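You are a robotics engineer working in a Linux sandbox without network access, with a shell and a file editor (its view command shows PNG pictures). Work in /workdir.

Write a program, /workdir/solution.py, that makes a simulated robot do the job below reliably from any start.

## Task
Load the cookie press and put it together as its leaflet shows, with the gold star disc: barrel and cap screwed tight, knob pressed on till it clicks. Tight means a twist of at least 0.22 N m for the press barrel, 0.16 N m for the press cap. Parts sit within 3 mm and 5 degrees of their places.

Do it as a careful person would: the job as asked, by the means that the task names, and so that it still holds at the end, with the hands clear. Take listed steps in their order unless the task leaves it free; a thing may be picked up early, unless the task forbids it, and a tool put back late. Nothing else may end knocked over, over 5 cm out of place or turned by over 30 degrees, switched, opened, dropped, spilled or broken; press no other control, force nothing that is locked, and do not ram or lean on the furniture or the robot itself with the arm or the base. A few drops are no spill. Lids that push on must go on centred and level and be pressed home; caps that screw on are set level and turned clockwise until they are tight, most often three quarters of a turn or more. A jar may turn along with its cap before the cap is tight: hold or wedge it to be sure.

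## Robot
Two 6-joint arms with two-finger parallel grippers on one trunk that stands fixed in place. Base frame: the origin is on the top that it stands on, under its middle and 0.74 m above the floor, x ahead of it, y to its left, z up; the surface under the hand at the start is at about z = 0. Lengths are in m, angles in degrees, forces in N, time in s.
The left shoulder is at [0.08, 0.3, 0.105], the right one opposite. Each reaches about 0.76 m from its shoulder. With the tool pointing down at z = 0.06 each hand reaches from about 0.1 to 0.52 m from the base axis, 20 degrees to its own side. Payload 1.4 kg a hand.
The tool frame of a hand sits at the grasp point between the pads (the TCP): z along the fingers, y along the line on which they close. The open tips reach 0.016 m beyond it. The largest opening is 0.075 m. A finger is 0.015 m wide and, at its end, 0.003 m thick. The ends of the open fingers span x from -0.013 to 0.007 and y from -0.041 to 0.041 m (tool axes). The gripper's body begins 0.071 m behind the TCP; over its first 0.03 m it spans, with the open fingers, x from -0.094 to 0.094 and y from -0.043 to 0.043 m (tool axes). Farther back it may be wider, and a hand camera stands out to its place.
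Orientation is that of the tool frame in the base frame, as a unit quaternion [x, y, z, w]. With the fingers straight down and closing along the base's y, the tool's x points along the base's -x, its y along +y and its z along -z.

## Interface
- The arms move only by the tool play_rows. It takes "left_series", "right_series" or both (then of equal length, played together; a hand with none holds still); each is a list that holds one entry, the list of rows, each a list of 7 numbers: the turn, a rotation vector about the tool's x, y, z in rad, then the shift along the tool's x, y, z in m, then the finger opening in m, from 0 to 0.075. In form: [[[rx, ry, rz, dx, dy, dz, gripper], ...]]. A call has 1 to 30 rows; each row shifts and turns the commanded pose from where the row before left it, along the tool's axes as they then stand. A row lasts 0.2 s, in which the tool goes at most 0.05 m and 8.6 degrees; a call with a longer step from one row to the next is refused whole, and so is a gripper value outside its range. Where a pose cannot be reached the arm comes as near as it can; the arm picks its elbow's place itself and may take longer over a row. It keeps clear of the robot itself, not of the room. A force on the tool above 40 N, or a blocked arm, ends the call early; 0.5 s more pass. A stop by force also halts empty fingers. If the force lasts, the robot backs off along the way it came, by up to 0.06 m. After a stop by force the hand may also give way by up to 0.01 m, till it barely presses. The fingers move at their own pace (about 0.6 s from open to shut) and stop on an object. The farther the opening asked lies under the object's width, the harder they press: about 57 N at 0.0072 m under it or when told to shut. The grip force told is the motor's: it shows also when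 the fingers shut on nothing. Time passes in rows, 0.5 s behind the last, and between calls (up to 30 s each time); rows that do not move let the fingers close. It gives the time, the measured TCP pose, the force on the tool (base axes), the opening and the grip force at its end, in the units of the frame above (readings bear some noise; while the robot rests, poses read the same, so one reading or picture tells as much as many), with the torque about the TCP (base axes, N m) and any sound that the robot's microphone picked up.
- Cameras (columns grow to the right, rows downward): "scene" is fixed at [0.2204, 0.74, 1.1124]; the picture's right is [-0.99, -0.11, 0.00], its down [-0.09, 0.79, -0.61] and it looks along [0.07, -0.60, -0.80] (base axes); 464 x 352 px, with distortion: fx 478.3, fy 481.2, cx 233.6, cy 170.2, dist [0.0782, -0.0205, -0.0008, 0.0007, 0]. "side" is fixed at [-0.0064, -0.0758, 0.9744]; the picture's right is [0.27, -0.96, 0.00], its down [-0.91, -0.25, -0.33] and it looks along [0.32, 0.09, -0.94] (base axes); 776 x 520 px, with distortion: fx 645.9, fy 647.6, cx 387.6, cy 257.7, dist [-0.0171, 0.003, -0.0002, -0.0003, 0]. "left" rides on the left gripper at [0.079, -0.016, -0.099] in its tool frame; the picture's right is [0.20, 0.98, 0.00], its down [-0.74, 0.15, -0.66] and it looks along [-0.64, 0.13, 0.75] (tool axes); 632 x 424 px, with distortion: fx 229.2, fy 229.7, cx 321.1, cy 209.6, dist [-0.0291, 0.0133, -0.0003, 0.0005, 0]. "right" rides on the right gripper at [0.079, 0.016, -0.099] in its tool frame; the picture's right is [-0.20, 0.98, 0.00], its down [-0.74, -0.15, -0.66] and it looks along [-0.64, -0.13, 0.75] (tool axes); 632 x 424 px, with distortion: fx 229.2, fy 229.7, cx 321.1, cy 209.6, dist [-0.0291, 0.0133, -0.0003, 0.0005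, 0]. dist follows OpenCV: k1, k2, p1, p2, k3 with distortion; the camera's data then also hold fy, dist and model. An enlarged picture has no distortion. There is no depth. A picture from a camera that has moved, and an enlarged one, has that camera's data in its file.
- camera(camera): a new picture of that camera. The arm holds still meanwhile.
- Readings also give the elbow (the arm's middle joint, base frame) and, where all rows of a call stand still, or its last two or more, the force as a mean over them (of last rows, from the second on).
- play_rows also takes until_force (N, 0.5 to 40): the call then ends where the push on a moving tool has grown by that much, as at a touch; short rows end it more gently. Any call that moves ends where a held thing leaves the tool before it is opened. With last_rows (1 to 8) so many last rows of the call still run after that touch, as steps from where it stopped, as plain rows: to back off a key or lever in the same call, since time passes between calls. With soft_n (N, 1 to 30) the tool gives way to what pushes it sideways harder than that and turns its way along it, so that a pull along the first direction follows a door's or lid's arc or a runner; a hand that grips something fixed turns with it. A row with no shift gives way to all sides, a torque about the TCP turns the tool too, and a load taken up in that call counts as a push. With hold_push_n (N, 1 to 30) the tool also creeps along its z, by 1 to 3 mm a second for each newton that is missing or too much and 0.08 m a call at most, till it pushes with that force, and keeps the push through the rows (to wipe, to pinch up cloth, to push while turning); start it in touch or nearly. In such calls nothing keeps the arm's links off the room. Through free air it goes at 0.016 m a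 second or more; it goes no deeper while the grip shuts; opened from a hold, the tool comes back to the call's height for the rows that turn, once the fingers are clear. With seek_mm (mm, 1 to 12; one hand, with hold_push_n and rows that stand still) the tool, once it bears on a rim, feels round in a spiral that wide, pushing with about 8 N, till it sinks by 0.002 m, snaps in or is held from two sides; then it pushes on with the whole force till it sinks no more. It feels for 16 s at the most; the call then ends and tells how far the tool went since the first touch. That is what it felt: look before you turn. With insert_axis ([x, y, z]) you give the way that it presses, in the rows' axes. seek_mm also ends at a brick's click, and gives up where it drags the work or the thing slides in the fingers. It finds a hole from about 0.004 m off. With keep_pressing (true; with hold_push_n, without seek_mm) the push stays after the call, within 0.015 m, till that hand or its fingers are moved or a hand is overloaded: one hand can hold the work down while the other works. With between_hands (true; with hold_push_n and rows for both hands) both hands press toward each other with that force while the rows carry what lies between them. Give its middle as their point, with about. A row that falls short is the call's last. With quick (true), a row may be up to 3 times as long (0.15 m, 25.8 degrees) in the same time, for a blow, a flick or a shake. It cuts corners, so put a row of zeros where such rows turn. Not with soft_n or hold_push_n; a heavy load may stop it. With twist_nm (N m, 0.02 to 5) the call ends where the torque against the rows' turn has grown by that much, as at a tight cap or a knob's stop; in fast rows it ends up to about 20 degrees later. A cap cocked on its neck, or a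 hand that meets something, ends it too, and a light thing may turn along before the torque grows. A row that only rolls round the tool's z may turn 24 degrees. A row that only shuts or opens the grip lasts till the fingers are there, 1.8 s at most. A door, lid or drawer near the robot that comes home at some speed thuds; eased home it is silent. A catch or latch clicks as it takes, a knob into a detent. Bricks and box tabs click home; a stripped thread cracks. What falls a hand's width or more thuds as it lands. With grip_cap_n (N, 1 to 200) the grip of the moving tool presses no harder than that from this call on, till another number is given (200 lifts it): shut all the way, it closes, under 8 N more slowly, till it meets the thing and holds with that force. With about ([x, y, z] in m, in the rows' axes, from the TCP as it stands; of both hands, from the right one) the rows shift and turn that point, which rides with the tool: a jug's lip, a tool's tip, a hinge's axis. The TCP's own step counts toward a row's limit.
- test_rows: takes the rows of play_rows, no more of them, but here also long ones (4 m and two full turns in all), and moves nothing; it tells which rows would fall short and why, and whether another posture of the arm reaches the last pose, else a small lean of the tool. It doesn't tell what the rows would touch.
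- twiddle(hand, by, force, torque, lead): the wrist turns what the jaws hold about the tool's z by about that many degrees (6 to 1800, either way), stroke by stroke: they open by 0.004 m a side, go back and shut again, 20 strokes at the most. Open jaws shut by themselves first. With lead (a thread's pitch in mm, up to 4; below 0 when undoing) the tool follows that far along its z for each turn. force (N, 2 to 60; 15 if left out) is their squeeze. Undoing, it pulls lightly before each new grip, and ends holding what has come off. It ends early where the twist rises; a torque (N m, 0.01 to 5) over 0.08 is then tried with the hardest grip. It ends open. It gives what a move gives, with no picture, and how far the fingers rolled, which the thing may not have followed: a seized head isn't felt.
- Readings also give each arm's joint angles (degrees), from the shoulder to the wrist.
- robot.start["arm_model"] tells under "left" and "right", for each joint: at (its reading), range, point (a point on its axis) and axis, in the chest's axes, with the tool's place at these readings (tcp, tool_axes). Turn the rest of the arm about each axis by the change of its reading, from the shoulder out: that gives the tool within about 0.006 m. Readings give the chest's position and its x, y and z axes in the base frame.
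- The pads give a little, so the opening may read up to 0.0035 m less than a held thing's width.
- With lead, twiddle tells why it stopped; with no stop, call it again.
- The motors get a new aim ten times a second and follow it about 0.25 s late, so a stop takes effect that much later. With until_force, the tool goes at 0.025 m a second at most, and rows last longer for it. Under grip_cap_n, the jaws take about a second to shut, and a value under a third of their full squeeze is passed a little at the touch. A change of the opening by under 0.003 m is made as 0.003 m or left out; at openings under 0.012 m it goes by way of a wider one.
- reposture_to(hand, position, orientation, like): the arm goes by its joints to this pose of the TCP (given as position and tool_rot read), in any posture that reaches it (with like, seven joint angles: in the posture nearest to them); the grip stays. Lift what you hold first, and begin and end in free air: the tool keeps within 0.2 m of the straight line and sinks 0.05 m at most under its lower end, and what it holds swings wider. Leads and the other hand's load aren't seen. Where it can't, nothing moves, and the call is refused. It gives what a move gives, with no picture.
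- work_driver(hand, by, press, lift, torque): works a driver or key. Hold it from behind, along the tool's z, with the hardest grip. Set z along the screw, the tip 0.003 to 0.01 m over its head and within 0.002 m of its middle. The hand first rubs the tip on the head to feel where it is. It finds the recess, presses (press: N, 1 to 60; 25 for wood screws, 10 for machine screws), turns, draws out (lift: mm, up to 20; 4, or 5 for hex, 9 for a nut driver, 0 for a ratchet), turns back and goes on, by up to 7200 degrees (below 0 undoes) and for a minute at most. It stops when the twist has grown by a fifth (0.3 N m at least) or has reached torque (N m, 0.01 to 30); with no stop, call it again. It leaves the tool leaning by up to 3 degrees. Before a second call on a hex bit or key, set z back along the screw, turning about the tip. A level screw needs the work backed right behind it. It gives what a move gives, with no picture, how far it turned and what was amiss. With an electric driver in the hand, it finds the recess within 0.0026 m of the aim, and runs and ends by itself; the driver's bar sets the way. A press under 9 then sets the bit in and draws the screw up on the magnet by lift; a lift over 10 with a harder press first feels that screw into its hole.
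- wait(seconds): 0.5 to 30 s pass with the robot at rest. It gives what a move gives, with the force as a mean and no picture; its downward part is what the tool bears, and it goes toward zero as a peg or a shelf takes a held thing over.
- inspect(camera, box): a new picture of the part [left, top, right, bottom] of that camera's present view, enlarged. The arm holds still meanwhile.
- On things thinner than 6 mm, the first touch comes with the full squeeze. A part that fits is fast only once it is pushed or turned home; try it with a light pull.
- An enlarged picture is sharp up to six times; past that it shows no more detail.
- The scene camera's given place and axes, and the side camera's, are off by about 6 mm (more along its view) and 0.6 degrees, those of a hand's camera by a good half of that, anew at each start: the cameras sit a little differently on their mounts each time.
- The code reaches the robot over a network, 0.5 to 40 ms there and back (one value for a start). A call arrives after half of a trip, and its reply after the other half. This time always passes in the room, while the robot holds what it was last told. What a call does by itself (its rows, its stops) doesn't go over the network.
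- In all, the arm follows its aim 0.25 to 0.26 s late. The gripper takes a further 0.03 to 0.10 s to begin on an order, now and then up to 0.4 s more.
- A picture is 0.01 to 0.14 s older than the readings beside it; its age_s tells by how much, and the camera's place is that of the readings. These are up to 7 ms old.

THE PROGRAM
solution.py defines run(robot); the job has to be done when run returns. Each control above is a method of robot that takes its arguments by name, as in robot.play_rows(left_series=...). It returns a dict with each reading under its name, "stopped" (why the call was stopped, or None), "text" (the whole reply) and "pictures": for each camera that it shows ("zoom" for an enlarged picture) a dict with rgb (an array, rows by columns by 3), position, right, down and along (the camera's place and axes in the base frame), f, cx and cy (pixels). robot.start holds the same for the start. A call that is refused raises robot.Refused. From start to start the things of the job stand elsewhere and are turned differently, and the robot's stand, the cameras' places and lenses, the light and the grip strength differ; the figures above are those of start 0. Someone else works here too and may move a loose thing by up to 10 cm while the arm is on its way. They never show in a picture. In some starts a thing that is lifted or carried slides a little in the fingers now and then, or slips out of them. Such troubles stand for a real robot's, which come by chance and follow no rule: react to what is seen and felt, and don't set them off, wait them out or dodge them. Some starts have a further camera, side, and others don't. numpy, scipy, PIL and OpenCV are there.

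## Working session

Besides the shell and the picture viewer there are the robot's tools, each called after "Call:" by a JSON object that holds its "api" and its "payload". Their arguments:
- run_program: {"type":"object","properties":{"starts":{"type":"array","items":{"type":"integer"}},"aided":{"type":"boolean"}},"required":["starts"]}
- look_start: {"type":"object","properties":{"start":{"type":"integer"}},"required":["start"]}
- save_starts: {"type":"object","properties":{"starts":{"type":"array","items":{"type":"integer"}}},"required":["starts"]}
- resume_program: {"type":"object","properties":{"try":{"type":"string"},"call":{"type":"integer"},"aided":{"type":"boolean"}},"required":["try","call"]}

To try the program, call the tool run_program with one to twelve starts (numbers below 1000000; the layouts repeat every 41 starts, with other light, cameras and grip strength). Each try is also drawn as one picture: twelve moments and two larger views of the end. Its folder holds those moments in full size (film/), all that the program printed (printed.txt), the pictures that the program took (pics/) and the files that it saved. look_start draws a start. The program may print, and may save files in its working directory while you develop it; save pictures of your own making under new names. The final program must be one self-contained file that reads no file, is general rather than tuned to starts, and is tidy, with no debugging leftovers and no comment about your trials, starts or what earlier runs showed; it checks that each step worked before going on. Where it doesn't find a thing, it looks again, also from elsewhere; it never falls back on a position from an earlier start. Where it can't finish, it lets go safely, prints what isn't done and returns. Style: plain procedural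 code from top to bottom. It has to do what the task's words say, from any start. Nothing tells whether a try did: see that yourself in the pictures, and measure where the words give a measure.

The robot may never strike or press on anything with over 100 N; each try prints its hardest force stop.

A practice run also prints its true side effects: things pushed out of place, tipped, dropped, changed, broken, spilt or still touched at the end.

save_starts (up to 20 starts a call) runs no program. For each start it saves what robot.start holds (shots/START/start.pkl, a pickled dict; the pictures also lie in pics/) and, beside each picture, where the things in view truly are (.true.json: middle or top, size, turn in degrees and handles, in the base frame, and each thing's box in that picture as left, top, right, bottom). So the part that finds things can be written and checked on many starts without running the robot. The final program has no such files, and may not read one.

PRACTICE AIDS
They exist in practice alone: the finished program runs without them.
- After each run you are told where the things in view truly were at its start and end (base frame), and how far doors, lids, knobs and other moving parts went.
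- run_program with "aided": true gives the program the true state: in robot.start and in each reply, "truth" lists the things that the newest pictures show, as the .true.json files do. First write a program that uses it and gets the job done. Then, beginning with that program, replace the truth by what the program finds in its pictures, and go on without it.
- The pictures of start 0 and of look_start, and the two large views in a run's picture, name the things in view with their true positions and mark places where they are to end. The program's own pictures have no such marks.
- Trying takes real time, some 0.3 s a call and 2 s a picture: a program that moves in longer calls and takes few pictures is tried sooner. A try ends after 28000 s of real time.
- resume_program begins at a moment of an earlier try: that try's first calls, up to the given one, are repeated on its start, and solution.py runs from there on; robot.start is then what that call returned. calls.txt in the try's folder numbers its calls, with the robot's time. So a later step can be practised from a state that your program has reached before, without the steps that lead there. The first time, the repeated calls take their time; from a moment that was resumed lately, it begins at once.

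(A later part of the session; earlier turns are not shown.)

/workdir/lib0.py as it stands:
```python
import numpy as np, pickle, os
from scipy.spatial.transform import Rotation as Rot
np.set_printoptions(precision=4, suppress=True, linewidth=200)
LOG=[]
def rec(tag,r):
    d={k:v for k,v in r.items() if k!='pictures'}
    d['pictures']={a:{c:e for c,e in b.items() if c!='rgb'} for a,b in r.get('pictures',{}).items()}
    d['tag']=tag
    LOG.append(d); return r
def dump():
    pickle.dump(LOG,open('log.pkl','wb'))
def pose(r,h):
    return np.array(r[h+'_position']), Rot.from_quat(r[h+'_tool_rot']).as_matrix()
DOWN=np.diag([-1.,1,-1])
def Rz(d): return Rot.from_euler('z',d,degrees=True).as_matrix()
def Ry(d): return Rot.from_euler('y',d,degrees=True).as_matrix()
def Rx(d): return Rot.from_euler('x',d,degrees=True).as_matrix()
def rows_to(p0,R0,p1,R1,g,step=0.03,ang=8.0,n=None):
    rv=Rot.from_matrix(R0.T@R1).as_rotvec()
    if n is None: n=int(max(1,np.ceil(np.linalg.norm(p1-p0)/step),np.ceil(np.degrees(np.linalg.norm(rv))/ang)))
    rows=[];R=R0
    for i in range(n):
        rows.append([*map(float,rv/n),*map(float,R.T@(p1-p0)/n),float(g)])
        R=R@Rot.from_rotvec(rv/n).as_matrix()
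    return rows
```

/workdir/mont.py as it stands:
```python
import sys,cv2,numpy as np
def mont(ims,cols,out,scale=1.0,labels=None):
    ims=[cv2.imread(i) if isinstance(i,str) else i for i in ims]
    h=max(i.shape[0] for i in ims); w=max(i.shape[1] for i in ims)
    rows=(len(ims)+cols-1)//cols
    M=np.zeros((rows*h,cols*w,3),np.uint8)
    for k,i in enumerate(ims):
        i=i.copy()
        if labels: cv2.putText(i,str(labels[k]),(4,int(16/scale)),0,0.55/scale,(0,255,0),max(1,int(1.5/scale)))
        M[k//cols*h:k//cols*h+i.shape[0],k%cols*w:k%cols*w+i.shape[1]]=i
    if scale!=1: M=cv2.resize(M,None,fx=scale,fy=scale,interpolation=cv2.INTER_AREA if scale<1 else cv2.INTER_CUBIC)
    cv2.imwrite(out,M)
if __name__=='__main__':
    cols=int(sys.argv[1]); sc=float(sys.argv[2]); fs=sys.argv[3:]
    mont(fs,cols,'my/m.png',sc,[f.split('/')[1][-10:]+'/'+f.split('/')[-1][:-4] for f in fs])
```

```bash
cd /workdir; cat >> lib0.py <<'EOF'
BASE={'left':np.array([0.06,0.3,0.105]),'right':np.array([0.06,-0.3,0.105])}
UP,FORE,BEND,WR,TOOL=0.264,0.2523,13.76,0.074,0.172
LO=np.array([-148,-88,2,-88,-88,-118.]);HI=np.array([148,118,175,88,88,118.])
def fk(h,q):
    a=np.radians([q[1],q[1]+q[2]-BEND,q[1]+q[2]+q[3]]); L=np.array([UP,FORE,WR])
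    R=Rz(q[0])@Ry(q[1]+q[2]+q[3]-180)@Rx(q[4])@DOWN@Rz(q[5])
    return BASE[h]+Rz(q[0])@[0.02+L@np.sin(a),0,L@np.cos(a)]+TOOL*R[:,2],R
def ik(h,p,R):
    w=p-TOOL*R[:,2]-BASE[h]; yaw=np.degrees(np.arctan2(w[1],w[0])); z=Rz(-yaw)@R[:,2]
    side=np.degrees(np.arcsin(np.clip(z[1],-1,1))); phi=np.arctan2(-z[0],-z[2])
    M=(Rz(yaw)@Ry(np.degrees(phi))@Rx(side)@DOWN).T@R; roll=np.degrees(np.arctan2(M[1,0],M[0,0]))
    r=np.hypot(w[0],w[1])-0.02+WR*np.sin(phi); zz=w[2]+WR*np.cos(phi)
    c=(r*r+zz*zz-UP**2-FORE**2)/(2*UP*FORE)
    if abs(c)>1: return None
    e=np.arccos(c); a2=np.degrees(np.arctan2(r,zz)-np.arctan2(FORE*np.sin(e),UP+FORE*c)); a3=np.degrees(e)+BEND
    return np.array([yaw,a2,a3,np.degrees(phi)+180-a2-a3,side,roll])
def margin(q): return -99 if q is None else min((q-LO).min(),(HI-q).min())
def qread(r,h):
    j=r[h+'_joint angles']; s=1 if h=='right' else -1
    return np.array([s*j[0],j[1],j[3],j[4],-s*(j[5]-90),s*j[6]])
EOF
python3 - <<'EOF'
exec(open('/workdir/lib0.py').read())
d=pickle.load(open(f'/workdir/shots/3/start.pkl','rb'))
for h in ['left','right']:
    p,R=pose(d,h); print(ik(h,p,R),qread(d,h),fk(h,qread(d,h))[0]-p)
print('max z by radial r, pitch outward')
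rs=np.arange(0.05,0.7,0.05); print('    ',' '.join(f'{r:5.2f}' for r in rs))
for th in [-20,-10,0,5,10,15,20,30,45,60,90]:
    o=[];o2=[]
    for r in rs:
        zs=[z for z in np.arange(0,0.6,0.002) if margin(ik('right',np.array([0.06+r,-0.3,z]),Ry(-th)@DOWN))>1]
        o.append(f'{max(zs):5.3f}' if zs else '  -  ');o2.append(f'{min(zs):5.3f}' if zs else '  -  ')
    print(f'{th:4d}',' '.join(o)); 
    if th>=30: print(' min',' '.join(o2))
EOF
```

```text
[-0.4142 15.5432 89.0361 76.6786 -0.3528 -0.4104] [-0.4 25.8 76.6 78.9 -0.3 -0.4] [ 0.0439 -0.0001 -0.0071]
[ 0.4384 16.4177 85.9655 79.9053  0.4734  0.3144] [ 0.4 26.7 73.4 82.2  0.4  0.3] [ 0.0435 -0.0001 -0.0073]
max z by radial r, pitch outward
      0.05  0.10  0.15  0.20  0.25  0.30  0.35  0.40  0.45  0.50  0.55  0.60  0.65
 -20 0.060 0.082 0.094 0.096 0.088 0.070 0.038   -     -     -     -     -     -  
 -10 0.058 0.096 0.116 0.128 0.128 0.120 0.100 0.066 0.010   -     -     -     -  
   0 0.054 0.108 0.142 0.160 0.168 0.168 0.156 0.134 0.096 0.030   -     -     -  
   5 0.050 0.116 0.154 0.178 0.190 0.190 0.184 0.164 0.132 0.080   -     -     -  
  10 0.040 0.126 0.170 0.196 0.210 0.216 0.210 0.194 0.168 0.122 0.032   -     -  
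  15 0.016 0.134 0.186 0.216 0.232 0.240 0.238 0.224 0.200 0.160 0.088   -     -  
  20   -   0.146 0.204 0.236 0.256 0.266 0.264 0.254 0.232 0.196 0.134 0.016   -  
  30   -   0.178 0.244 0.284 0.306 0.318 0.320 0.312 0.292 0.262 0.208 0.132   -  
 min   -   0.030 0.000 0.000 0.000 0.000 0.000 0.000 0.000 0.000 0.000 0.000   -  
  45   -     -   0.326 0.364 0.388 0.400 0.402 0.394 0.376 0.346 0.304 0.248 0.172
 min   -     -   0.070 0.022 0.002 0.000 0.000 0.000 0.000 0.000 0.000 0.000 0.000
  60   -     -   0.424 0.456 0.474 0.482 0.482 0.470 0.450 0.422 0.388 0.344 0.286
 min   -     -   0.172 0.100 0.070 0.042 0.000 0.000 0.000 0.000 0.000 0.000 0.000
  90   -     -     -   0.598 0.598 0.598 0.598 0.598 0.586 0.564 0.536 0.498 0.450
 min   -     -     -   0.276 0.194 0.188 0.136 0.122 0.104 0.074 0.022 0.000 0.000
```

```bash
cd /workdir; python3 - <<'EOF'
import pickle,numpy as np
for s in (0,3,9):
  d=pickle.load(open(f'shots/{s}/start.pkl','rb'))
  for h in ['left','right']:
        m=d['arm_model'][h]; P=np.array(m['point']); A=np.array(m['axis']); t=np.array(m['tcp']); R=np.array(m['tool_axes']).T
        M=np.c_[A[5],-A[6]]; u=np.linalg.lstsq(M,P[6]-P[5],rcond=None)[0]; W=P[5]+u[0]*A[5]
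        print((R.T@(t-W)).round(4))
EOF
sed -i 's/UP,FORE,BEND,WR,TOOL=.*/UP,FORE,BEND,WR,TOOL=0.264,0.2523,13.76,0.074,np.array([0.044,0,0.1663])/; s/+TOOL\*R\[:,2\],R/+R@TOOL,R/; s/w=p-TOOL\*R\[:,2\]/w=p-R@TOOL/' lib0.py
python3 - <<'EOF'
exec(open('/workdir/lib0.py').read())
d=pickle.load(open(f'/workdir/shots/3/start.pkl','rb'))
for h in ['left','right']:
    p,R=pose(d,h); print(ik(h,p,R),qread(d,h),fk(h,qread(d,h))[0]-p)
print('max z by radial r, pitch outward')
rs=np.arange(0.05,0.7,0.05); print('    ',' '.join(f'{r:5.2f}' for r in rs))
for roll in (0,90):
  for th in [-45,-30,-20,-10,0,5,10,15,20,30,45,60,90]:
    o=[];o2=[]
    for r in rs:
        zs=[z for z in np.arange(0,0.6,0.002) if margin(ik('right',np.array([0.06+r,-0.3,z]),Ry(-th)@DOWN@Rz(roll)))>1]
        o.append(f'{max(zs):5.3f}' if zs else '  -  ');o2.append(f'{min(zs):5.3f}' if zs else '  -  ')
    print(f'{th:4d}',' '.join(o)); 
    if th>=45: print(' min',' '.join(o2))
EOF
```

```text
[ 0.044  -0.      0.1663]
[ 4.390e-02 -1.000e-04  1.664e-01]
[ 0.044  -0.      0.1663]
[ 0.044  -0.      0.1663]
[0.044  0.     0.1663]
[ 0.044  -0.      0.1663]
[-0.3726 25.7415 76.5945 78.9222 -0.3519 -0.3687] [-0.4 25.8 76.6 78.9 -0.3 -0.4] [ 0.0001 -0.     -0.0004]
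[ 0.4097 26.7421 73.3636 82.183   0.4723  0.2857] [ 0.4 26.7 73.4 82.2  0.4  0.3] [-0.0002 -0.0003  0.0001]
max z by radial r, pitch outward
      0.05  0.10  0.15  0.20  0.25  0.30  0.35  0.40  0.45  0.50  0.55  0.60  0.65
 -45 0.086 0.078 0.058 0.024   -     -     -     -     -     -     -     -     -  
 -30 0.094 0.098 0.094 0.080 0.052 0.008   -     -     -     -     -     -     -  
 -20 0.098 0.112 0.116 0.112 0.096 0.066 0.020   -     -     -     -     -     -  
 -10 0.104 0.128 0.140 0.142 0.134 0.118 0.086 0.034   -     -     -     -     -  
   0 0.110 0.144 0.164 0.174 0.174 0.164 0.142 0.108 0.048   -     -     -     -  
   5 0.112 0.154 0.178 0.190 0.194 0.186 0.170 0.140 0.090   -     -     -     -  
  10 0.116 0.164 0.192 0.208 0.214 0.210 0.196 0.170 0.126 0.046   -     -     -  
  15 0.120 0.174 0.206 0.226 0.234 0.232 0.220 0.198 0.160 0.094   -     -     -  
  20 0.126 0.188 0.224 0.244 0.254 0.256 0.246 0.226 0.192 0.134 0.028   -     -  
  30 0.142 0.218 0.260 0.286 0.300 0.302 0.296 0.280 0.250 0.202 0.130 0.010   -  
  45   -   0.282 0.328 0.356 0.370 0.376 0.370 0.356 0.330 0.290 0.240 0.172 0.062
 min   -   0.066 0.000 0.000 0.000 0.000 0.000 0.000 0.000 0.000 0.000 0.000 0.000
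  60   -     -   0.408 0.432 0.446 0.448 0.440 0.424 0.400 0.370 0.330 0.280 0.210
 min   -     -   0.106 0.036 0.026 0.000 0.000 0.000 0.000 0.000 0.000 0.000 0.000
  90   -     -     -   0.572 0.576 0.574 0.568 0.558 0.540 0.518 0.488 0.448 0.398
 min   -     -     -   0.226 0.150 0.142 0.084 0.076 0.058 0.024 0.000 0.000 0.000
 -45 0.058 0.054 0.040 0.014   -     -     -     -     -     -     -     -     -  
 -30 0.068 0.076 0.078 0.070 0.052 0.020   -     -     -     -     -     -     -  
 -20 0.072 0.092 0.102 0.102 0.094 0.076 0.044   -     -     -     -     -     -  
 -10 0.078 0.106 0.124 0.134 0.134 0.124 0.106 0.072 0.014   -     -     -     -  
   0 0.082 0.122 0.150 0.168 0.174 0.172 0.160 0.138 0.100 0.032   -     -     -  
   5 0.082 0.130 0.164 0.184 0.196 0.196 0.188 0.168 0.136 0.082   -     -     -  
  10 0.078 0.138 0.178 0.202 0.216 0.220 0.214 0.198 0.170 0.124 0.030   -     -  
  15 0.066 0.146 0.194 0.222 0.238 0.244 0.242 0.228 0.204 0.162 0.086   -     -  
  20 0.050 0.148 0.208 0.242 0.262 0.270 0.268 0.256 0.234 0.198 0.132 0.008   -  
  30 0.036 0.128 0.242 0.286 0.310 0.322 0.322 0.314 0.294 0.262 0.206 0.126   -  
  45 0.046 0.052 0.270 0.360 0.390 0.402 0.404 0.396 0.376 0.344 0.302 0.244 0.164
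 min 0.000 0.000 0.014 0.018 0.000 0.000 0.000 0.000 0.000 0.000 0.000 0.000 0.000
  60   -   0.058 0.192 0.442 0.474 0.484 0.482 0.468 0.448 0.420 0.386 0.340 0.278
 min   -   0.000 0.040 0.068 0.068 0.028 0.000 0.000 0.000 0.000 0.000 0.000 0.000
  90   -   0.106 0.114 0.598 0.598 0.598 0.598 0.598 0.582 0.560 0.530 0.490 0.440
 min   -   0.000 0.000 0.234 0.196 0.182 0.128 0.118 0.100 0.066 0.012 0.000 0.000
```

```bash
cd /workdir; cat >> lib0.py <<'EOF'
class S: pass
def init(robot):
    S.robot=robot; S.r=robot.start; S.g={'left':0.075,'right':0.075}; S.truth={}; S.n=0
    upd(robot.start)
def upd(r,tag=''):
    if 'left_position' in r: S.r=r
    for t in r.get('truth',[]): S.truth[t['name']]=t
    rec(tag,r); return r
def play(h,rows,**kw):
    for i in range(0,len(rows),30):
        r=upd(S.robot.play_rows(**{h+'_series':[rows[i:i+30]]},**kw),'play')
        if r['stopped']: print('STOP',r['stopped']); break
    return r
def jmove(h,p,R,fix=2):
    p0,R0=pose(S.r,h); q0=ik(h,p0,R0); q1=ik(h,p,R)
    assert margin(q1)>0,(q1,p)
    n=1
    while 1:
        P=[fk(h,q0+(q1-q0)*i/n) for i in range(n+1)]
        rows=[rows_to(*P[i],*P[i+1],S.g[h],n=1)[0] for i in range(n)]
        a=np.array(rows)
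        if np.linalg.norm(a[:,:3],axis=1).max()<0.14 and np.linalg.norm(a[:,3:6],axis=1).max()<0.035: break
        n+=1
    play(h,rows)
    for i in range(fix): lmove(h,p,R)
def lmove(h,p,R,step=0.02,**kw):
    return play(h,rows_to(*pose(S.r,h),p,R,S.g[h],step=step),**kw)
def grip(h,g,**kw):
    S.g[h]=g; return play(h,[[0,0,0,0,0,0,g]],**kw)
def cam(h): return upd(S.robot.camera(camera=h),'cam')['pictures'][h]
CAMP={'left':np.array([0.079,-0.016,-0.099]),'right':np.array([0.079,0.016,-0.099])}
def proj(c,X):
    d=np.atleast_2d(X)-c['position']; z=d@c['along']
    return np.c_[c['cx']+c['f']*(d@c['right'])/z,c['cy']+c['f']*(d@c['down'])/z]
def zoom(h,c,X,rad):
    u=proj(c,X)[0]; w=c['f']*rad/((X-c['position'])@c['along']); H,W=c['rgb'].shape[:2]
    box=[int(max(0,u[0]-w)),int(max(0,u[1]-w)),int(min(W,u[0]+w)),int(min(H,u[1]+w))]
    return upd(S.robot.inspect(camera=h,box=box),'zoom')['pictures']['zoom']
def radial(h,X): return np.degrees(np.arctan2(X[1]-BASE[h][1],X[0]-BASE[h][0]))
EOF
cat > e2.py <<'EOF'
def run(robot):
    init(robot)
    N={'right':['cookie press foot','press cap','orange stop collar','plunger knob','press barrel','press plunger'],'left':['gold star disc','cream dough round','pink dough round']}
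    for h in N:
        for n in N[h]:
            X=np.array(S.truth[n]['centre']); sz=np.linalg.norm(S.truth[n]['size'][1:])/2
            for th,d in ((5,0.08),(40,0.12)):
                if n=='press plunger': d+=0.03
                R=Rz(radial(h,X))@Ry(-th)@DOWN; p=X-R[:,2]*d
                if margin(ik(h,p,R))<1: print('skip',n,th); continue
                jmove(h,p,R,fix=0)
                print(n,th,(pose(S.r,h)[0]-p)*1000, np.degrees(Rot.from_matrix(pose(S.r,h)[1]@R.T).as_rotvec()))
                lmove(h,p,R)
                c=cam(h); zoom(h,c,X,sz+0.012)
        jmove(h,BASE[h]+[0.25,0,0.12],Ry(-20)@DOWN)
    dump()
EOF
cat lib0.py e2.py > solution.py
```

```text
(no output)
```

Call:
{"api": "run_program", "payload": {"starts": [3], "aided": true}}

```text
start 3: the program ran to its end; ended at 51 s after 74 calls; force stops 0; side effects: none; picture: runs/005_start3/film.png
truly, at the start (base frame, m): cookie press foot middle [0.387, 0.031, 0.017], turned -38.0 degrees; gold star disc middle [0.367, 0.173, 0.02], turned -86.0 degrees; brown dough round middle [0.459, 0.278, 0.022], turned 124.0 degrees; cream dough round middle [0.361, 0.252, 0.022], turned -86.0 degrees; pink dough round middle [0.196, 0.135, 0.012], turned -58.0 degrees; press plunger middle [0.273, 0.007, 0.042], turned -43.0 degrees; orange stop collar middle [0.316, -0.23, 0.017], turned 116.0 degrees; press barrel middle [0.459, -0.19, 0.034], turned 120.0 degrees; press cap middle [0.35, -0.145, 0.018], turned -90.0 degrees; plunger knob middle [0.169, -0.15, 0.015], turned 79.0 degrees; dough board middle [0.364, 0.212, 0.009], turned -86.0 degrees; black cross disc middle [0.448, 0.179, 0.02], turned -86.0 degrees; press parts board middle [0.355, -0.18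, 0.005], turned -90.0 degrees; silver sun disc middle [0.285, 0.167, 0.02], turned -86.0 degrees; cookie press leaflet middle [0.627, 0.02, 0.133], turned -90.0 degrees
truly, at the end (base frame, m): cookie press foot middle [0.387, 0.031, 0.017], turned -38.0 degrees; gold star disc middle [0.367, 0.173, 0.02], turned -86.0 degrees; brown dough round middle [0.459, 0.278, 0.022], turned 124.0 degrees; cream dough round middle [0.361, 0.252, 0.022], turned -86.0 degrees; pink dough round middle [0.196, 0.135, 0.012], turned -58.0 degrees; press plunger middle [0.273, 0.007, 0.042], turned -43.0 degrees; orange stop collar middle [0.316, -0.23, 0.017], turned 116.0 degrees; press barrel middle [0.459, -0.19, 0.034], turned 120.0 degrees; press cap middle [0.35, -0.145, 0.018], turned -90.0 degrees; plunger knob middle [0.169, -0.15, 0.015], turned 79.0 degrees; dough board middle [0.364, 0.212, 0.009], turned -86.0 degrees; silver sun disc middle [0.285, 0.167, 0.02], turned -86.0 degrees; press parts board middle [0.355, -0.18, 0.005], turned -90.0 degrees; black cross disc middle [0.448, 0.179, 0.02], turned -86.0 degrees; cookie press leaflet middle [0.627, 0.02, 0.133], turned -90.0 degrees
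skip cookie press foot 5
cookie press foot 40 [ 0.7098  0.1729 -0.2253] [-0.0769  0.1502  0.1076]
press cap 5 [-5.8508  2.8867  1.6044] [ 0.0773 -0.6576  0.3833]
press cap 40 [ 2.8274  0.3595 -0.4253] [-0.0872  0.234  -0.3053]
orange stop collar 5 [-2.3744 -0.861  -1.5956] [0.127  0.043  0.1295]
orange stop collar 40 [6.9032 2.0446 5.6747] [-1.319   3.9769 -0.0332]
plunger knob 5 [-0.3012 -2.0595 -1.4956] [-0.0134 -0.148  -0.3063]
plunger knob 40 [20.9436 28.7994  6.9747] [-15.7454  11.6732   0.089 ]
press barrel 5 [-3.0783 -1.3469  2.3044] [-0.203  -0.1171  0.1075]
press barrel 40 [ 3.2604  0.4004 -1.2253] [ 0.1138  0.148  -0.3226]
press plunger 5 [-2.3349 -0.9231 -3.4814] [-0.263  -0.055   0.0803]
press plunger 40 [-0.5374  0.0185  0.0933] [ 0.2305  0.265  -0.0798]
gold star disc 5 [-0.5571 -0.4653 -1.1956] [0.0201 0.4383 0.1851]
gold star disc 40 [1.5764 0.7143 2.1747] [ 0.2974 -0.1451 -0.0018]
cream dough round 5 [-0.3145 -2.598  -0.0956] [-0.0566 -0.1693 -0.4679]
cream dough round 40 [-0.1279  2.653   0.4747] [0.2778 0.1296 0.6175]
pink dough round 5 [-2.6653  0.8196 -1.0956] [-0.4304  0.2569 -0.1334]
pink dough round 40 [ 16.3603 -19.0216   9.0747] [12.5602  9.974   0.1532]
```

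```bash
cd /workdir; ls runs/005_start3/pics | grep png | tr '\n' ' '; python3 mont.py 4 0.7 runs/005_start3/pics/*zoom.png
```

```text
000_left.png 000_right.png 000_scene.png 000_side.png 003_right.png 004_zoom.png 008_right.png 009_zoom.png 012_right.png 013_zoom.png 016_right.png 017_zoom.png 021_right.png 022_zoom.png 025_right.png 026_zoom.png 030_right.png 031_zoom.png 034_right.png 035_zoom.png 039_right.png 040_zoom.png 043_right.png 044_zoom.png 048_right.png 049_zoom.png 056_left.png 057_zoom.png 060_left.png 061_zoom.png 065_left.png 066_zoom.png 069_left.png 070_zoom.png 074_left.png 075_zoom.png 078_left.png 079_zoom.png 
```

View /workdir/my/m.png

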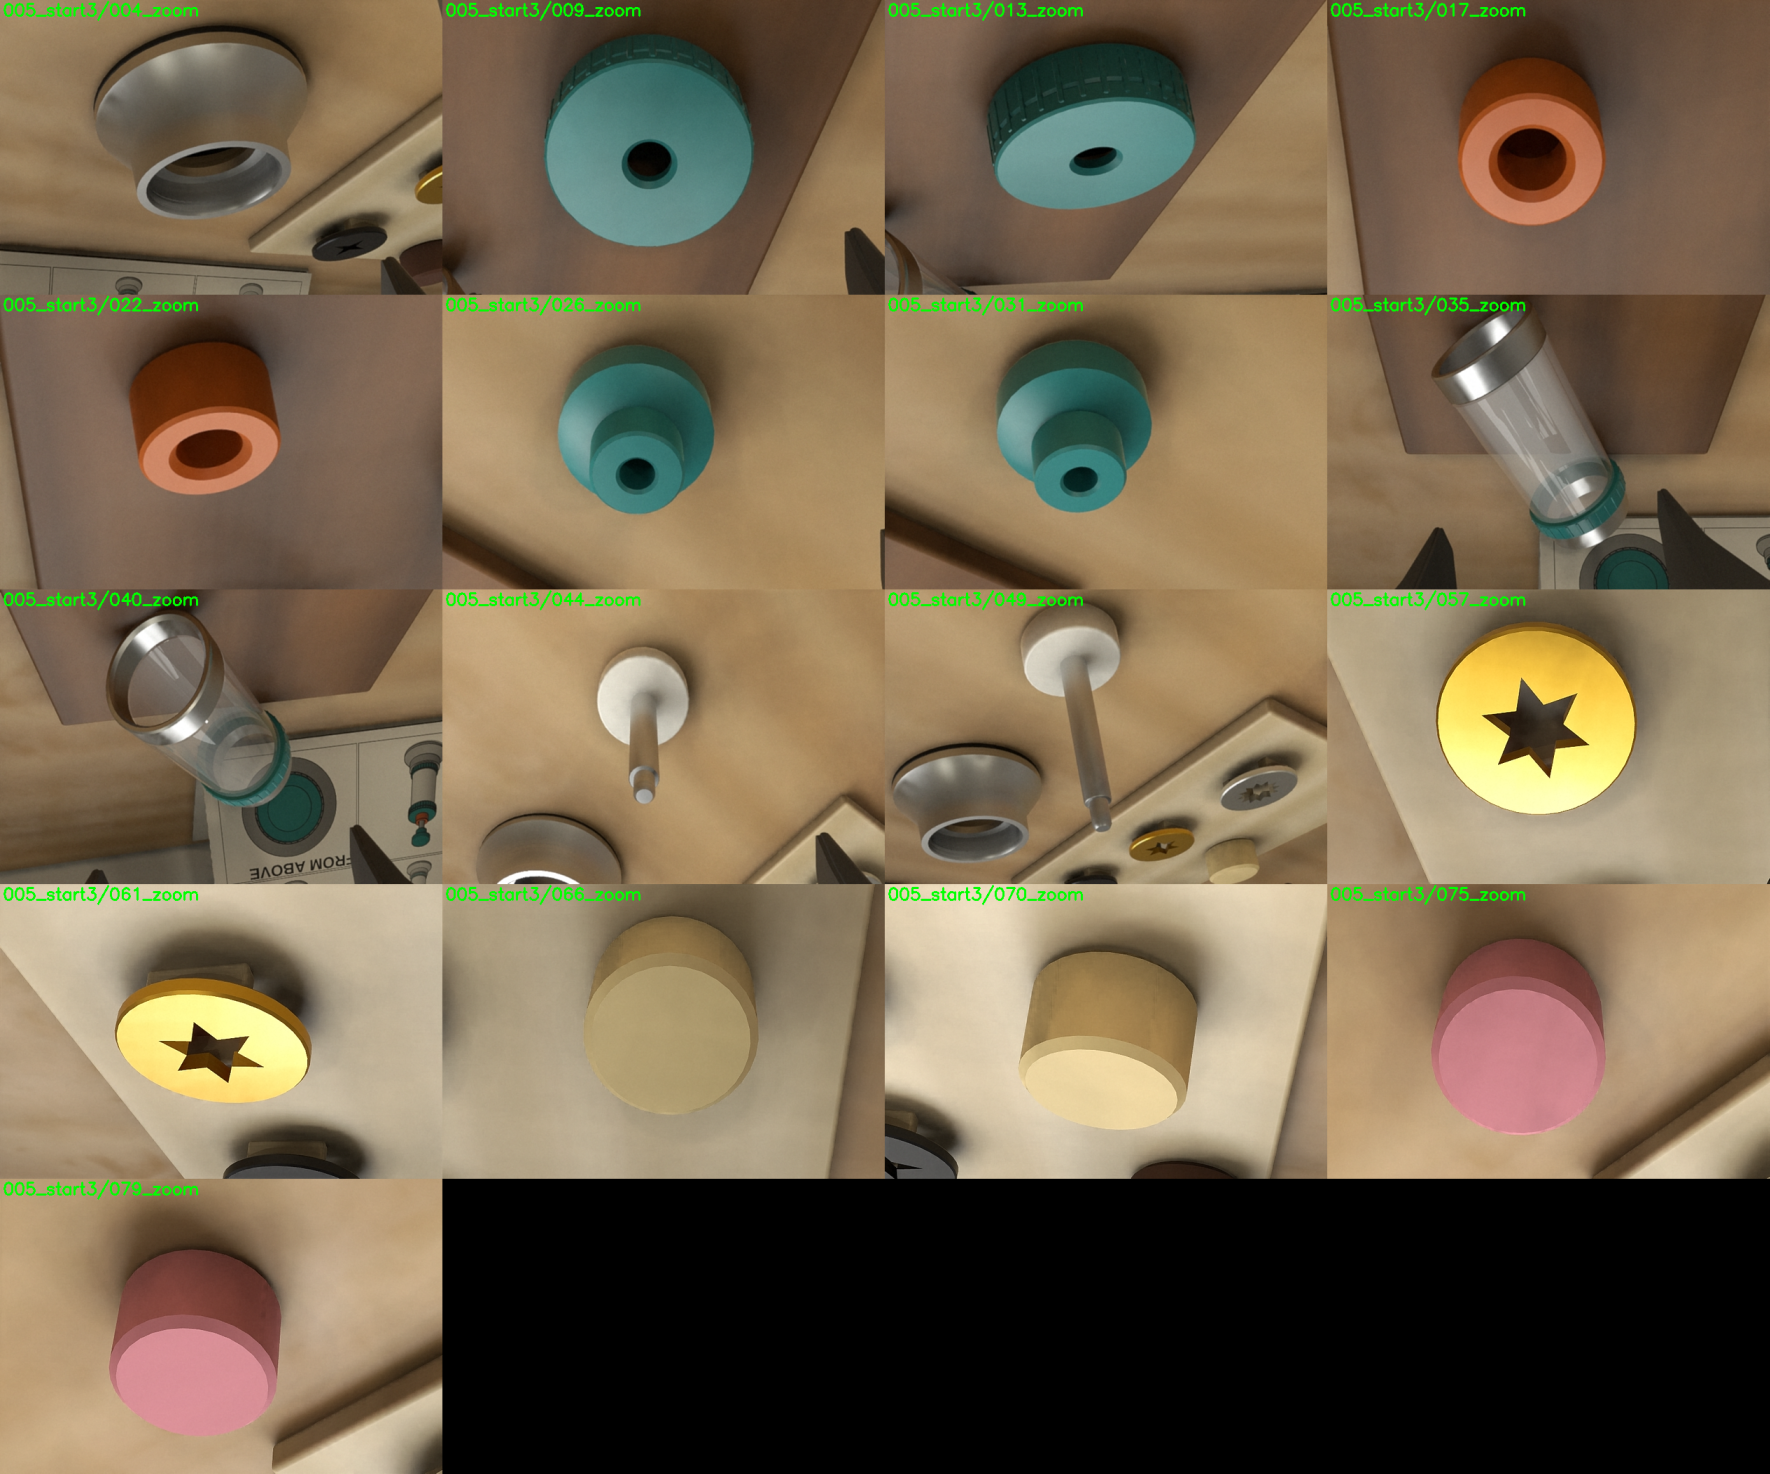

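```bash
cd /workdir; cat > e2.py <<'EOF'
def run(robot):
    init(robot)
    N={'right':['cookie press foot','press barrel','press plunger','plunger knob','press cap','orange stop collar'],'left':['cookie press foot','brown dough round','gold star disc']}
    for h in N:
        for n in N[h]:
            X=np.array(S.truth[n]['centre']); sz=np.linalg.norm(S.truth[n]['size'][1:])/2
            for th,d,dx in ((3,0.08,0.06),(10,0.075,0.0),(45,0.10,0.0)):
                if n=='press plunger': d+=0.035
                R=Rz(radial(h,X))@Ry(-th)@DOWN; p=X-R[:,2]*d-R[:,0]*dx
                if margin(ik(h,p,R))<1 or p[0]>0.47: print('skip',n,th); continue
                jmove(h,p,R,fix=1)
                c=cam(h); zoom(h,c,X,sz+0.008); LOG[-1]['name']=n; LOG[-1]['hand']=h
        jmove(h,BASE[h]+[0.25,0,0.12],Ry(-20)@DOWN)
    dump()
EOF
cat lib0.py e2.py > solution.py
```

```text
(no output)
```

Call:
{"api": "run_program", "payload": {"starts": [16], "aided": true}}

```text
start 16: the program ran to its end; ended at 64 s after 102 calls; force stops 1, the hardest at 40 N; side effects: none; picture: runs/006_start16/film.png
truly, at the start (base frame, m): cookie press foot middle [0.221, -0.041, 0.017], turned -68.0 degrees; gold star disc middle [0.255, 0.08, 0.02], turned -90.0 degrees; brown dough round middle [0.339, 0.177, 0.022], turned 160.0 degrees; cream dough round middle [0.255, 0.16, 0.022], turned -90.0 degrees; pink dough round middle [0.294, -0.147, 0.012], turned -125.0 degrees; press plunger middle [0.404, -0.293, 0.045], turned 29.0 degrees; orange stop collar middle [0.25, -0.33, 0.017], turned -90.0 degrees; press barrel middle [0.403, -0.204, 0.026], turned 4.0 degrees; press cap middle [0.25, -0.245, 0.018], turned -90.0 degrees; plunger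 knob middle [0.134, -0.357, 0.025], turned -111.0 degrees; press parts board middle [0.255, -0.28, 0.005], turned -90.0 degrees; black cross disc middle [0.337, 0.08, 0.02], turned -90.0 degrees; cookie press leaflet middle [0.527, -0.08, 0.133], turned -90.0 degrees; dough board middle [0.255, 0.12, 0.009], turned -90.0 degrees; silver sun disc middle [0.173, 0.08, 0.02], turned -90.0 degrees
truly, at the end (base frame, m): cookie press foot middle [0.221, -0.041, 0.017], turned -68.0 degrees; gold star disc middle [0.255, 0.08, 0.02], turned -90.0 degrees; brown dough round middle [0.339, 0.177, 0.022], turned 160.0 degrees; cream dough round middle [0.255, 0.16, 0.022], turned -90.0 degrees; pink dough round middle [0.294, -0.147, 0.012], turned -125.0 degrees; press plunger middle [0.404, -0.293, 0.045], turned 29.0 degrees; orange stop collar middle [0.25, -0.33, 0.017], turned -90.0 degrees; press barrel middle [0.403, -0.204, 0.026], turned 4.0 degrees; press cap middle [0.25, -0.245, 0.018], turned -90.0 degrees; plunger knob middle [0.134, -0.357, 0.025], turned -111.0 degrees; press parts board middle [0.255, -0.28, 0.005], turned -90.0 degrees; dough board middle [0.255, 0.12, 0.009], turned -90.0 degrees; black cross disc middle [0.337, 0.08, 0.02], turned -90.0 degrees; silver sun disc middle [0.173, 0.08, 0.02], turned -90.0 degrees; cookie press leaflet middle [0.534, -0.084, 0.133], turned -90.0 degrees
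STOP stopped in row 2 (right hand): the force on the tool passed its limit at 40 N (the readings are from after the stop); the commanded pose is now the measured one
skip press plunger 3
skip plunger knob 45
skip cookie press foot 3
```

```bash
cd /workdir; python3 mont.py 5 0.55 runs/006_start16/pics/*zoom.png
```

```text
(no output)
```

View /workdir/my/m.png

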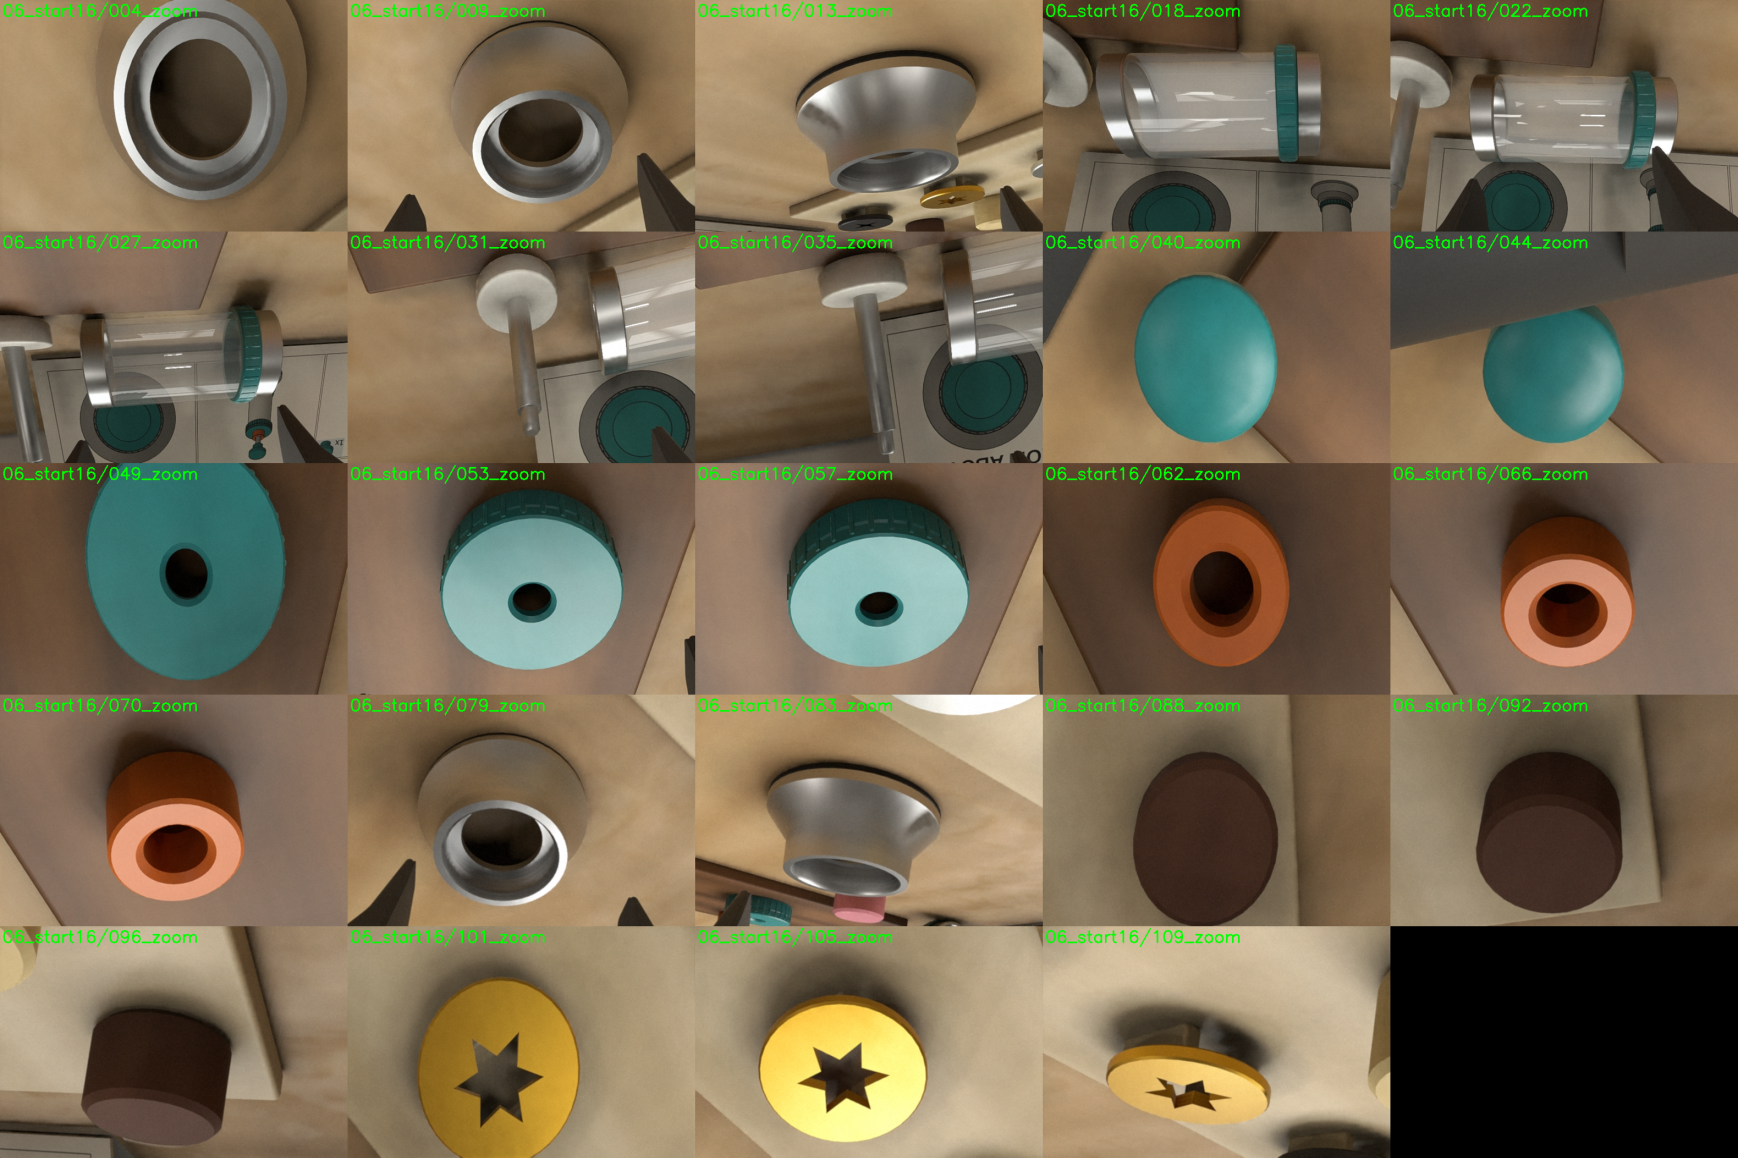

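```bash
cd /workdir; cat > fit0.py <<'EOF'
import numpy as np, cv2, json, pickle, glob
from scipy.spatial.transform import Rotation as Rot
def unit(v): return v/np.linalg.norm(v,axis=-1,keepdims=True)
PROF={
'dough':[(0,0),(18,0),(19.5,1.5),(19.5,22.5),(18,24),(0,24)],
'disc':[(0,0),(23,0),(23,4),(0,4)],
'collar':[(7.2,0),(12.4,0),(13,0.6),(13,13.4),(12.4,14),(7.2,14),(5.7,12.5),(5.7,1.5)],
'cap':[(24,0),(28,0),(28,15.2),(27.2,16),(7.2,16),(5.7,14.5),(5.7,12),(24,12)],
'knob':[(4.3,0),(10,0),(10,12),(19,17),(19,25),(15,27.8),(8,29.5),(0,30),(0,12),(3.2,12),(3.2,1.1)],
'plunger':[(0,0),(19,0),(20,1),(20,9),(19,10),(5,10),(5,72),(4,73),(3,73),(3,82),(2.3,83),(0,83)],
'foot':[(36,0),(40,0),(40,2),(41,2),(41,5),(28.5,20),(28.5,34),(25.5,34),(24,32.5),(24,20),(17.5,20),(17.5,18)],
'barrel':[(21,0),(23,0),(23,10),(26.5,10),(26.5,19),(23,19),(23,93),(23.4,93),(23.4,105),(21,105)],
}
def solid(prof):
    m=np.zeros((480,200),np.uint8)
    cv2.fillPoly(m,[np.round((np.array(prof)+[0,2])*4*16).astype(np.int32)],1,shift=4)
    m2=cv2.erode(np.c_[m[:,3:0:-1],m],np.ones((3,3),np.uint8))[:,3:]
    return m2>0
def hidden(sol,c,a,P,eye):
    d=unit(eye-P); t=np.r_[np.arange(0.7,10,0.7),np.arange(10,110,1.5)]
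    Q=(P-c)*1000; z=(Q@a)[:,None]+(d@a)[:,None]*t
    r2=(Q*Q).sum(1)[:,None]+2*(Q*d).sum(1)[:,None]*t+t*t-z*z
    i=np.clip((z+2)*4+.5,0,479).astype(int); j=np.clip(np.sqrt(np.maximum(r2,0))*4+.5,0,199).astype(int)
    return sol[i,j].any(1)
def basis(c,a,eye):
    e=eye-c; u=unit(e-(e@a)*a+1e-9); return u,np.cross(a,u),(e@u)*1000,(e@a)*1000
def outline(prof,c,a,eye,step=1.5,skip=()):
    """samples: vertex i, vertex j, share s, angle"""
    prof=np.array(prof,float); u,v,d,h=basis(c,a,eye); S=[]
    for i,(r,z) in enumerate(prof):
        j=(i+1)%len(prof); r1,z1=prof[j]
        if r>0 and i not in skip:
            n=max(12,int(2*np.pi*r/step)); S+=[(i,i,0,t) for t in (np.arange(n)+.5)*2*np.pi/n]
        nr,nz=z1-z,r-r1
        if nr>0.5 and r>0:
            k=(nr*r-nz*(h-z))/(nr*d)
            if abs(k)<1:
                n=max(1,int(np.hypot(nr,nz)/step))
                S+=[(i,j,s,sg*np.arccos(k)) for s in (np.arange(n)+.5)/n for sg in (1,-1)]
    return np.array(S)
def points(prof,S,c,a,u):
    prof=np.array(prof,float); i=S[:,0].astype(int); j=S[:,1].astype(int); v=np.cross(a,u)
    rz=prof[i]+(prof[j]-prof[i])*S[:,2:3]; e=np.outer(np.cos(S[:,3]),u)+np.outer(np.sin(S[:,3]),v)
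    P=c+(rz[:,:1]*e+rz[:,1:]*a)/1000
    dd=prof[j]-prof[i]
    T=np.where((i==j)[:,None],np.cross(a,e),dd[:,:1]*e+dd[:,1:]*a)
    return P,unit(T)
def project(c,X):
    d=np.atleast_2d(X)-c['position']; z=d@c['along']; x=d@c['right']/z; y=d@c['down']/z
    if 'dist' in c:
        k1,k2,p1,p2,k3=c['dist']; r=x*x+y*y; s=1+k1*r+k2*r*r+k3*r**3
        x,y=x*s+2*p1*x*y+p2*(r+2*x*x),y*s+p1*(r+2*y*y)+2*p2*x*y
    return np.c_[c['cx']+c['f']*x,c['cy']+c.get('fy',c['f'])*y]
def load(f):
    c=json.load(open(f[:-4]+'.json'))
    for k in ('position','right','down','along'): c[k]=np.array(c[k])
    c['rgb']=cv2.imread(f)[:,:,::-1].copy(); return c
def prep(c,s):
    key=('g',round(s,1))
    if key not in c: c[key]=cv2.GaussianBlur(np.sqrt(c['rgb'].astype(np.float32)+8),(0,0),s)
    return c[key]
def search(c,P,T,rng,s):
    U=project(c,P); t=unit(project(c,P+T*1e-4)-U); n=np.c_[-t[:,1],t[:,0]]
    st=max(0.5,s/2); o=np.arange(-int(rng/st)-1,int(rng/st)+2)*st; g=prep(c,s); pr=0
    for k in (-1.5*s,0,1.5*s):
        X=(U+t*k)[:,None,:]+o[None,:,None]*n[:,None,:]
        pr=pr+cv2.remap(g,X[...,0].astype(np.float32),X[...,1].astype(np.float32),cv2.INTER_LINEAR,borderMode=cv2.BORDER_REPLICATE)/3
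    m=np.linalg.norm(pr[:,2:]-pr[:,:-2],axis=2)/(2*st)*s*2.5
    H,W=g.shape[:2]; ok=(U[:,0]>2)&(U[:,1]>2)&(U[:,0]<W-3)&(U[:,1]<H-3)
    return U,n,o[1:-1],m,ok
def match(c,P,T,sig,s):
    U,n,o,m,ok=search(c,P,T,2.5*sig+1,s)
    pk=(m[:,1:-1]>m[:,:-2])&(m[:,1:-1]>=m[:,2:])
    q=m[:,1:-1]; w=pk*(q*q/(q*q+0.5**2))*np.exp(-.5*(o[1:-1]/sig)**2)
    k=w.argmax(1); r=np.arange(len(k)); a,b,cc=m[r,k],m[r,k+1],m[r,k+2]
    off=o[k+1]+(o[1]-o[0])*np.clip(.5*(a-cc)/np.minimum(a-2*b+cc,-1e-6),-.5,.5)
    return U,n,off,w[r,k]*ok,ok
def fit(cam,prof,c,a,sigs=(30,20,12,8,5,3,2,1.2),skip=(),sol=None):
    sol=solid(prof) if sol is None else sol; eye=cam['position']; zc=np.mean(np.array(prof)[:,1])/1000
    for sig in sigs:
        S=outline(prof,c,a,eye,skip=skip); u=basis(c,a,eye)[0]; P,T=points(prof,S,c,a,u); S=S[~hidden(sol,c,a,P,eye)]
        for it in range(4):
            u=unit(u-(u@a)*a); v=np.cross(a,u); P,T=points(prof,S,c,a,u)
            U,n,off,w,ok=match(cam,P,T,sig,max(0.9,sig/4)); m=c+a*zc
            D=[np.broadcast_to(e,P.shape)*1e-3 for e in np.eye(3)]+[np.cross(e,P-m)*np.pi/180 for e in (u,v)]
            J=np.array([((project(cam,P+d*.1)-U)*n).sum(1)*10 for d in D]).T
            x=np.linalg.solve(J.T@(J*w[:,None])+np.eye(5)*sig**2*.3,J.T@(w*off))
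            a=Rot.from_rotvec(np.radians(x[3]*u+x[4]*v)).apply(a); c=m+x[:3]*1e-3-a*zc
    return c,a,w.sum()/max(1,ok.sum()),(S,unit(u-(u@a)*a),U+n*off[:,None],n,w)
def draw(cam,prof,c,a,im=None,col=(0,255,0),skip=()):
    im=cam['rgb'][:,:,::-1].copy() if im is None else im; eye=cam['position']
    S=outline(prof,c,a,eye,1.5,skip); P,T=points(prof,S,c,a,basis(c,a,eye)[0]); P=P[~hidden(solid(prof),c,a,P,eye)]
    for p in project(cam,P):
        if np.abs(p).max()<5000: cv2.circle(im,(int(p[0]*16),int(p[1]*16)),14,col,-1,cv2.LINE_AA,4)
    return im
def globalfit(cam,prof,c,a,skip=(),R=70):
    eye=cam['position']; sol=solid(prof)
    S=outline(prof,c,a,eye,skip=skip); P,T=points(prof,S,c,a,basis(c,a,eye)[0]); k=~hidden(sol,c,a,P,eye); P,T=P[k],T[k]
    U=project(cam,P); t=unit(project(cam,P+T*1e-4)-U); n=np.c_[-t[:,1],t[:,0]]
    g=prep(cam,4); gx=cv2.Sobel(g,-1,1,0)/8*10; gy=cv2.Sobel(g,-1,0,1)/8*10; H,W=g.shape[:2]; res=[]
    for dx in range(-R,R+1,6):
        for dy in range(-R,R+1,6):
            x=np.clip(U[:,0]+dx,0,W-1).astype(int); y=np.clip(U[:,1]+dy,0,H-1).astype(int)
            m=np.linalg.norm(gx[y,x]*n[:,:1]+gy[y,x]*n[:,1:],axis=1); res.append(((m/(m+.7)).mean(),dx,dy))
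    res.sort(reverse=True); z=(c-eye)@cam['along']; best=None; rs=np.random.RandomState(0)
    for _,dx,dy in res[:8]:
        f=fit(cam,prof,c+(dx*cam['right']+dy*cam['down'])*z/cam['f'],unit(a+rs.randn(3)*.04),(12,8,5,3,2,1.2),skip,sol)
        if best is None or f[2]>best[2]: best=f
    for k in range(12):
        f=fit(cam,prof,best[0]+rs.randn(3)*.0006,unit(best[1]+rs.randn(3)*.03),(4,2,1.2),skip,sol)
        if f[2]>best[2]: best=f
    return best
EOF
cat > shape1.py <<'EOF'
from fit0 import *
from mont import mont
import sys
T=pickle.load(open('truth.pkl','rb'))
A='runs/005_start3/pics/%03d_zoom.png';B='runs/006_start16/pics/%03d_zoom.png'
SETS={'dough':[(A%66,3,'cream dough round'),(A%70,3,'cream dough round'),(A%75,3,'pink dough round'),(A%79,3,'pink dough round'),(B%92,16,'brown dough round'),(B%96,16,'brown dough round')],
'disc':[(A%i,3,'gold star disc') for i in (57,61)]+[(B%i,16,'gold star disc') for i in (101,105,109)],
'collar':[(A%i,3,'orange stop collar') for i in (17,22)]+[(B%i,16,'orange stop collar') for i in (62,66,70)],
'cap':[(A%i,3,'press cap') for i in (9,13)]+[(B%i,16,'press cap') for i in (49,53,57)],
'knob':[(A%i,3,'plunger knob') for i in (26,31)]+[(B%i,16,'plunger knob') for i in (40,)],
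'plunger':[(A%i,3,'press plunger') for i in (44,49)]+[(B%i,16,'press plunger') for i in (31,35)],
'foot':[(A%4,3,'cookie press foot')]+[(B%i,16,'cookie press foot') for i in (4,9,13,79,83)],
'barrel':[(A%i,3,'press barrel') for i in (35,40)]+[(B%i,16,'press barrel') for i in (18,22,27)]}
def guess(k,s,n):
    t=T[s][n]; a=np.array([0,0,1.])
    if k=='knob' and s==3: a=-a
    if k=='barrel': a=unit(np.array([-.866,-.5,0])) if s==3 else unit(np.array([.07,-1,-.035]))
    if k=='plunger' and s==16: a=unit(np.array([.38,0,1]))
    return np.array(t['centre'])-a*t['size'][2]/2,a
if __name__=='__main__':
    ims=[];F={}
    for k in sys.argv[1:]:
        for f,s,n in SETS[k]:
            cam=load(f); c0,a0=guess(k,s,n); c,a,sc,_=globalfit(cam,PROF[k],c0,a0); F[f]=(c,a)
            print(k,f[-12:],((c-c0)*1000).round(1),np.degrees(np.cross(a0,a)).round(1),round(sc,2)); ims.append(draw(cam,PROF[k],c,a)[::-1,::-1].copy())
        pickle.dump(F,open(f'my/fit_{k}.pkl','wb'))
    mont(ims,4,'my/m.png',0.7)
EOF
time python3 shape1.py dough disc collar cap
```

```text
dough 066_zoom.png [-4.   1.8 -0. ] [ 1.5 -1.1  0. ] 0.52
dough 070_zoom.png [-3.   0.4  4.3] [ 0.7 -1.2  0. ] 0.62
dough 075_zoom.png [-4.3 -5.4  2.9] [-1.9 -2.   0. ] 0.59
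dough 079_zoom.png [-2.8 -5.4  5.3] [-0.9 -0.9  0. ] 0.63
dough 092_zoom.png [ 7.5 -6.  -1. ] [-0.8 -0.3  0. ] 0.67
dough 096_zoom.png [ 6.7 -6.1  8.2] [-0.6 -0.9  0. ] 0.66
disc 057_zoom.png [-3.3 -3.1 -0.5] [-0.  -1.9  0. ] 0.8
disc 061_zoom.png [-1.1 -1.8  3.8] [-0.2 -1.8  0. ] 0.86
disc 101_zoom.png [  2.9 -10.2  -0.8] [-2.5 -1.9  0. ] 0.87
disc 105_zoom.png [  3.8 -12.4  -0.4] [-2.  -0.8  0. ] 0.78
disc 109_zoom.png [  2.4 -15.8  -2.7] [-3.3  3.2  0. ] 0.31
collar 017_zoom.png [-1.7 -4.1  1.2] [-1.4  1.7  0. ] 0.63
collar 022_zoom.png [-0.7 -3.5 -4.5] [-2.4  0.7  0. ] 0.72
collar 062_zoom.png [-0.3  0.9  5. ] [-3.3 -2.3  0. ] 0.51
collar 066_zoom.png [ 0.1 -0.3  3.8] [-0.3 -0.3  0. ] 0.62
collar 070_zoom.png [-0.2 -0.5  4.6] [-0.3 -0.7  0. ] 0.65
cap 009_zoom.png [-1.3 -5.8  4.6] [-1.3  0.7  0. ] 0.74
cap 013_zoom.png [-2.8 -5.9 -2.5] [-2.6  0.3  0. ] 0.79
cap 049_zoom.png [-1.   3.4  5.6] [ 0.  -2.5  0. ] 0.66
cap 053_zoom.png [-2.5  2.   6.9] [ 0.1 -0.8  0. ] 0.73
cap 057_zoom.png [-2.7  1.6  7.7] [ 0.5 -1.   0. ] 0.75
real	0m12.013s
user	0m11.917s
sys	0m0.256s
```

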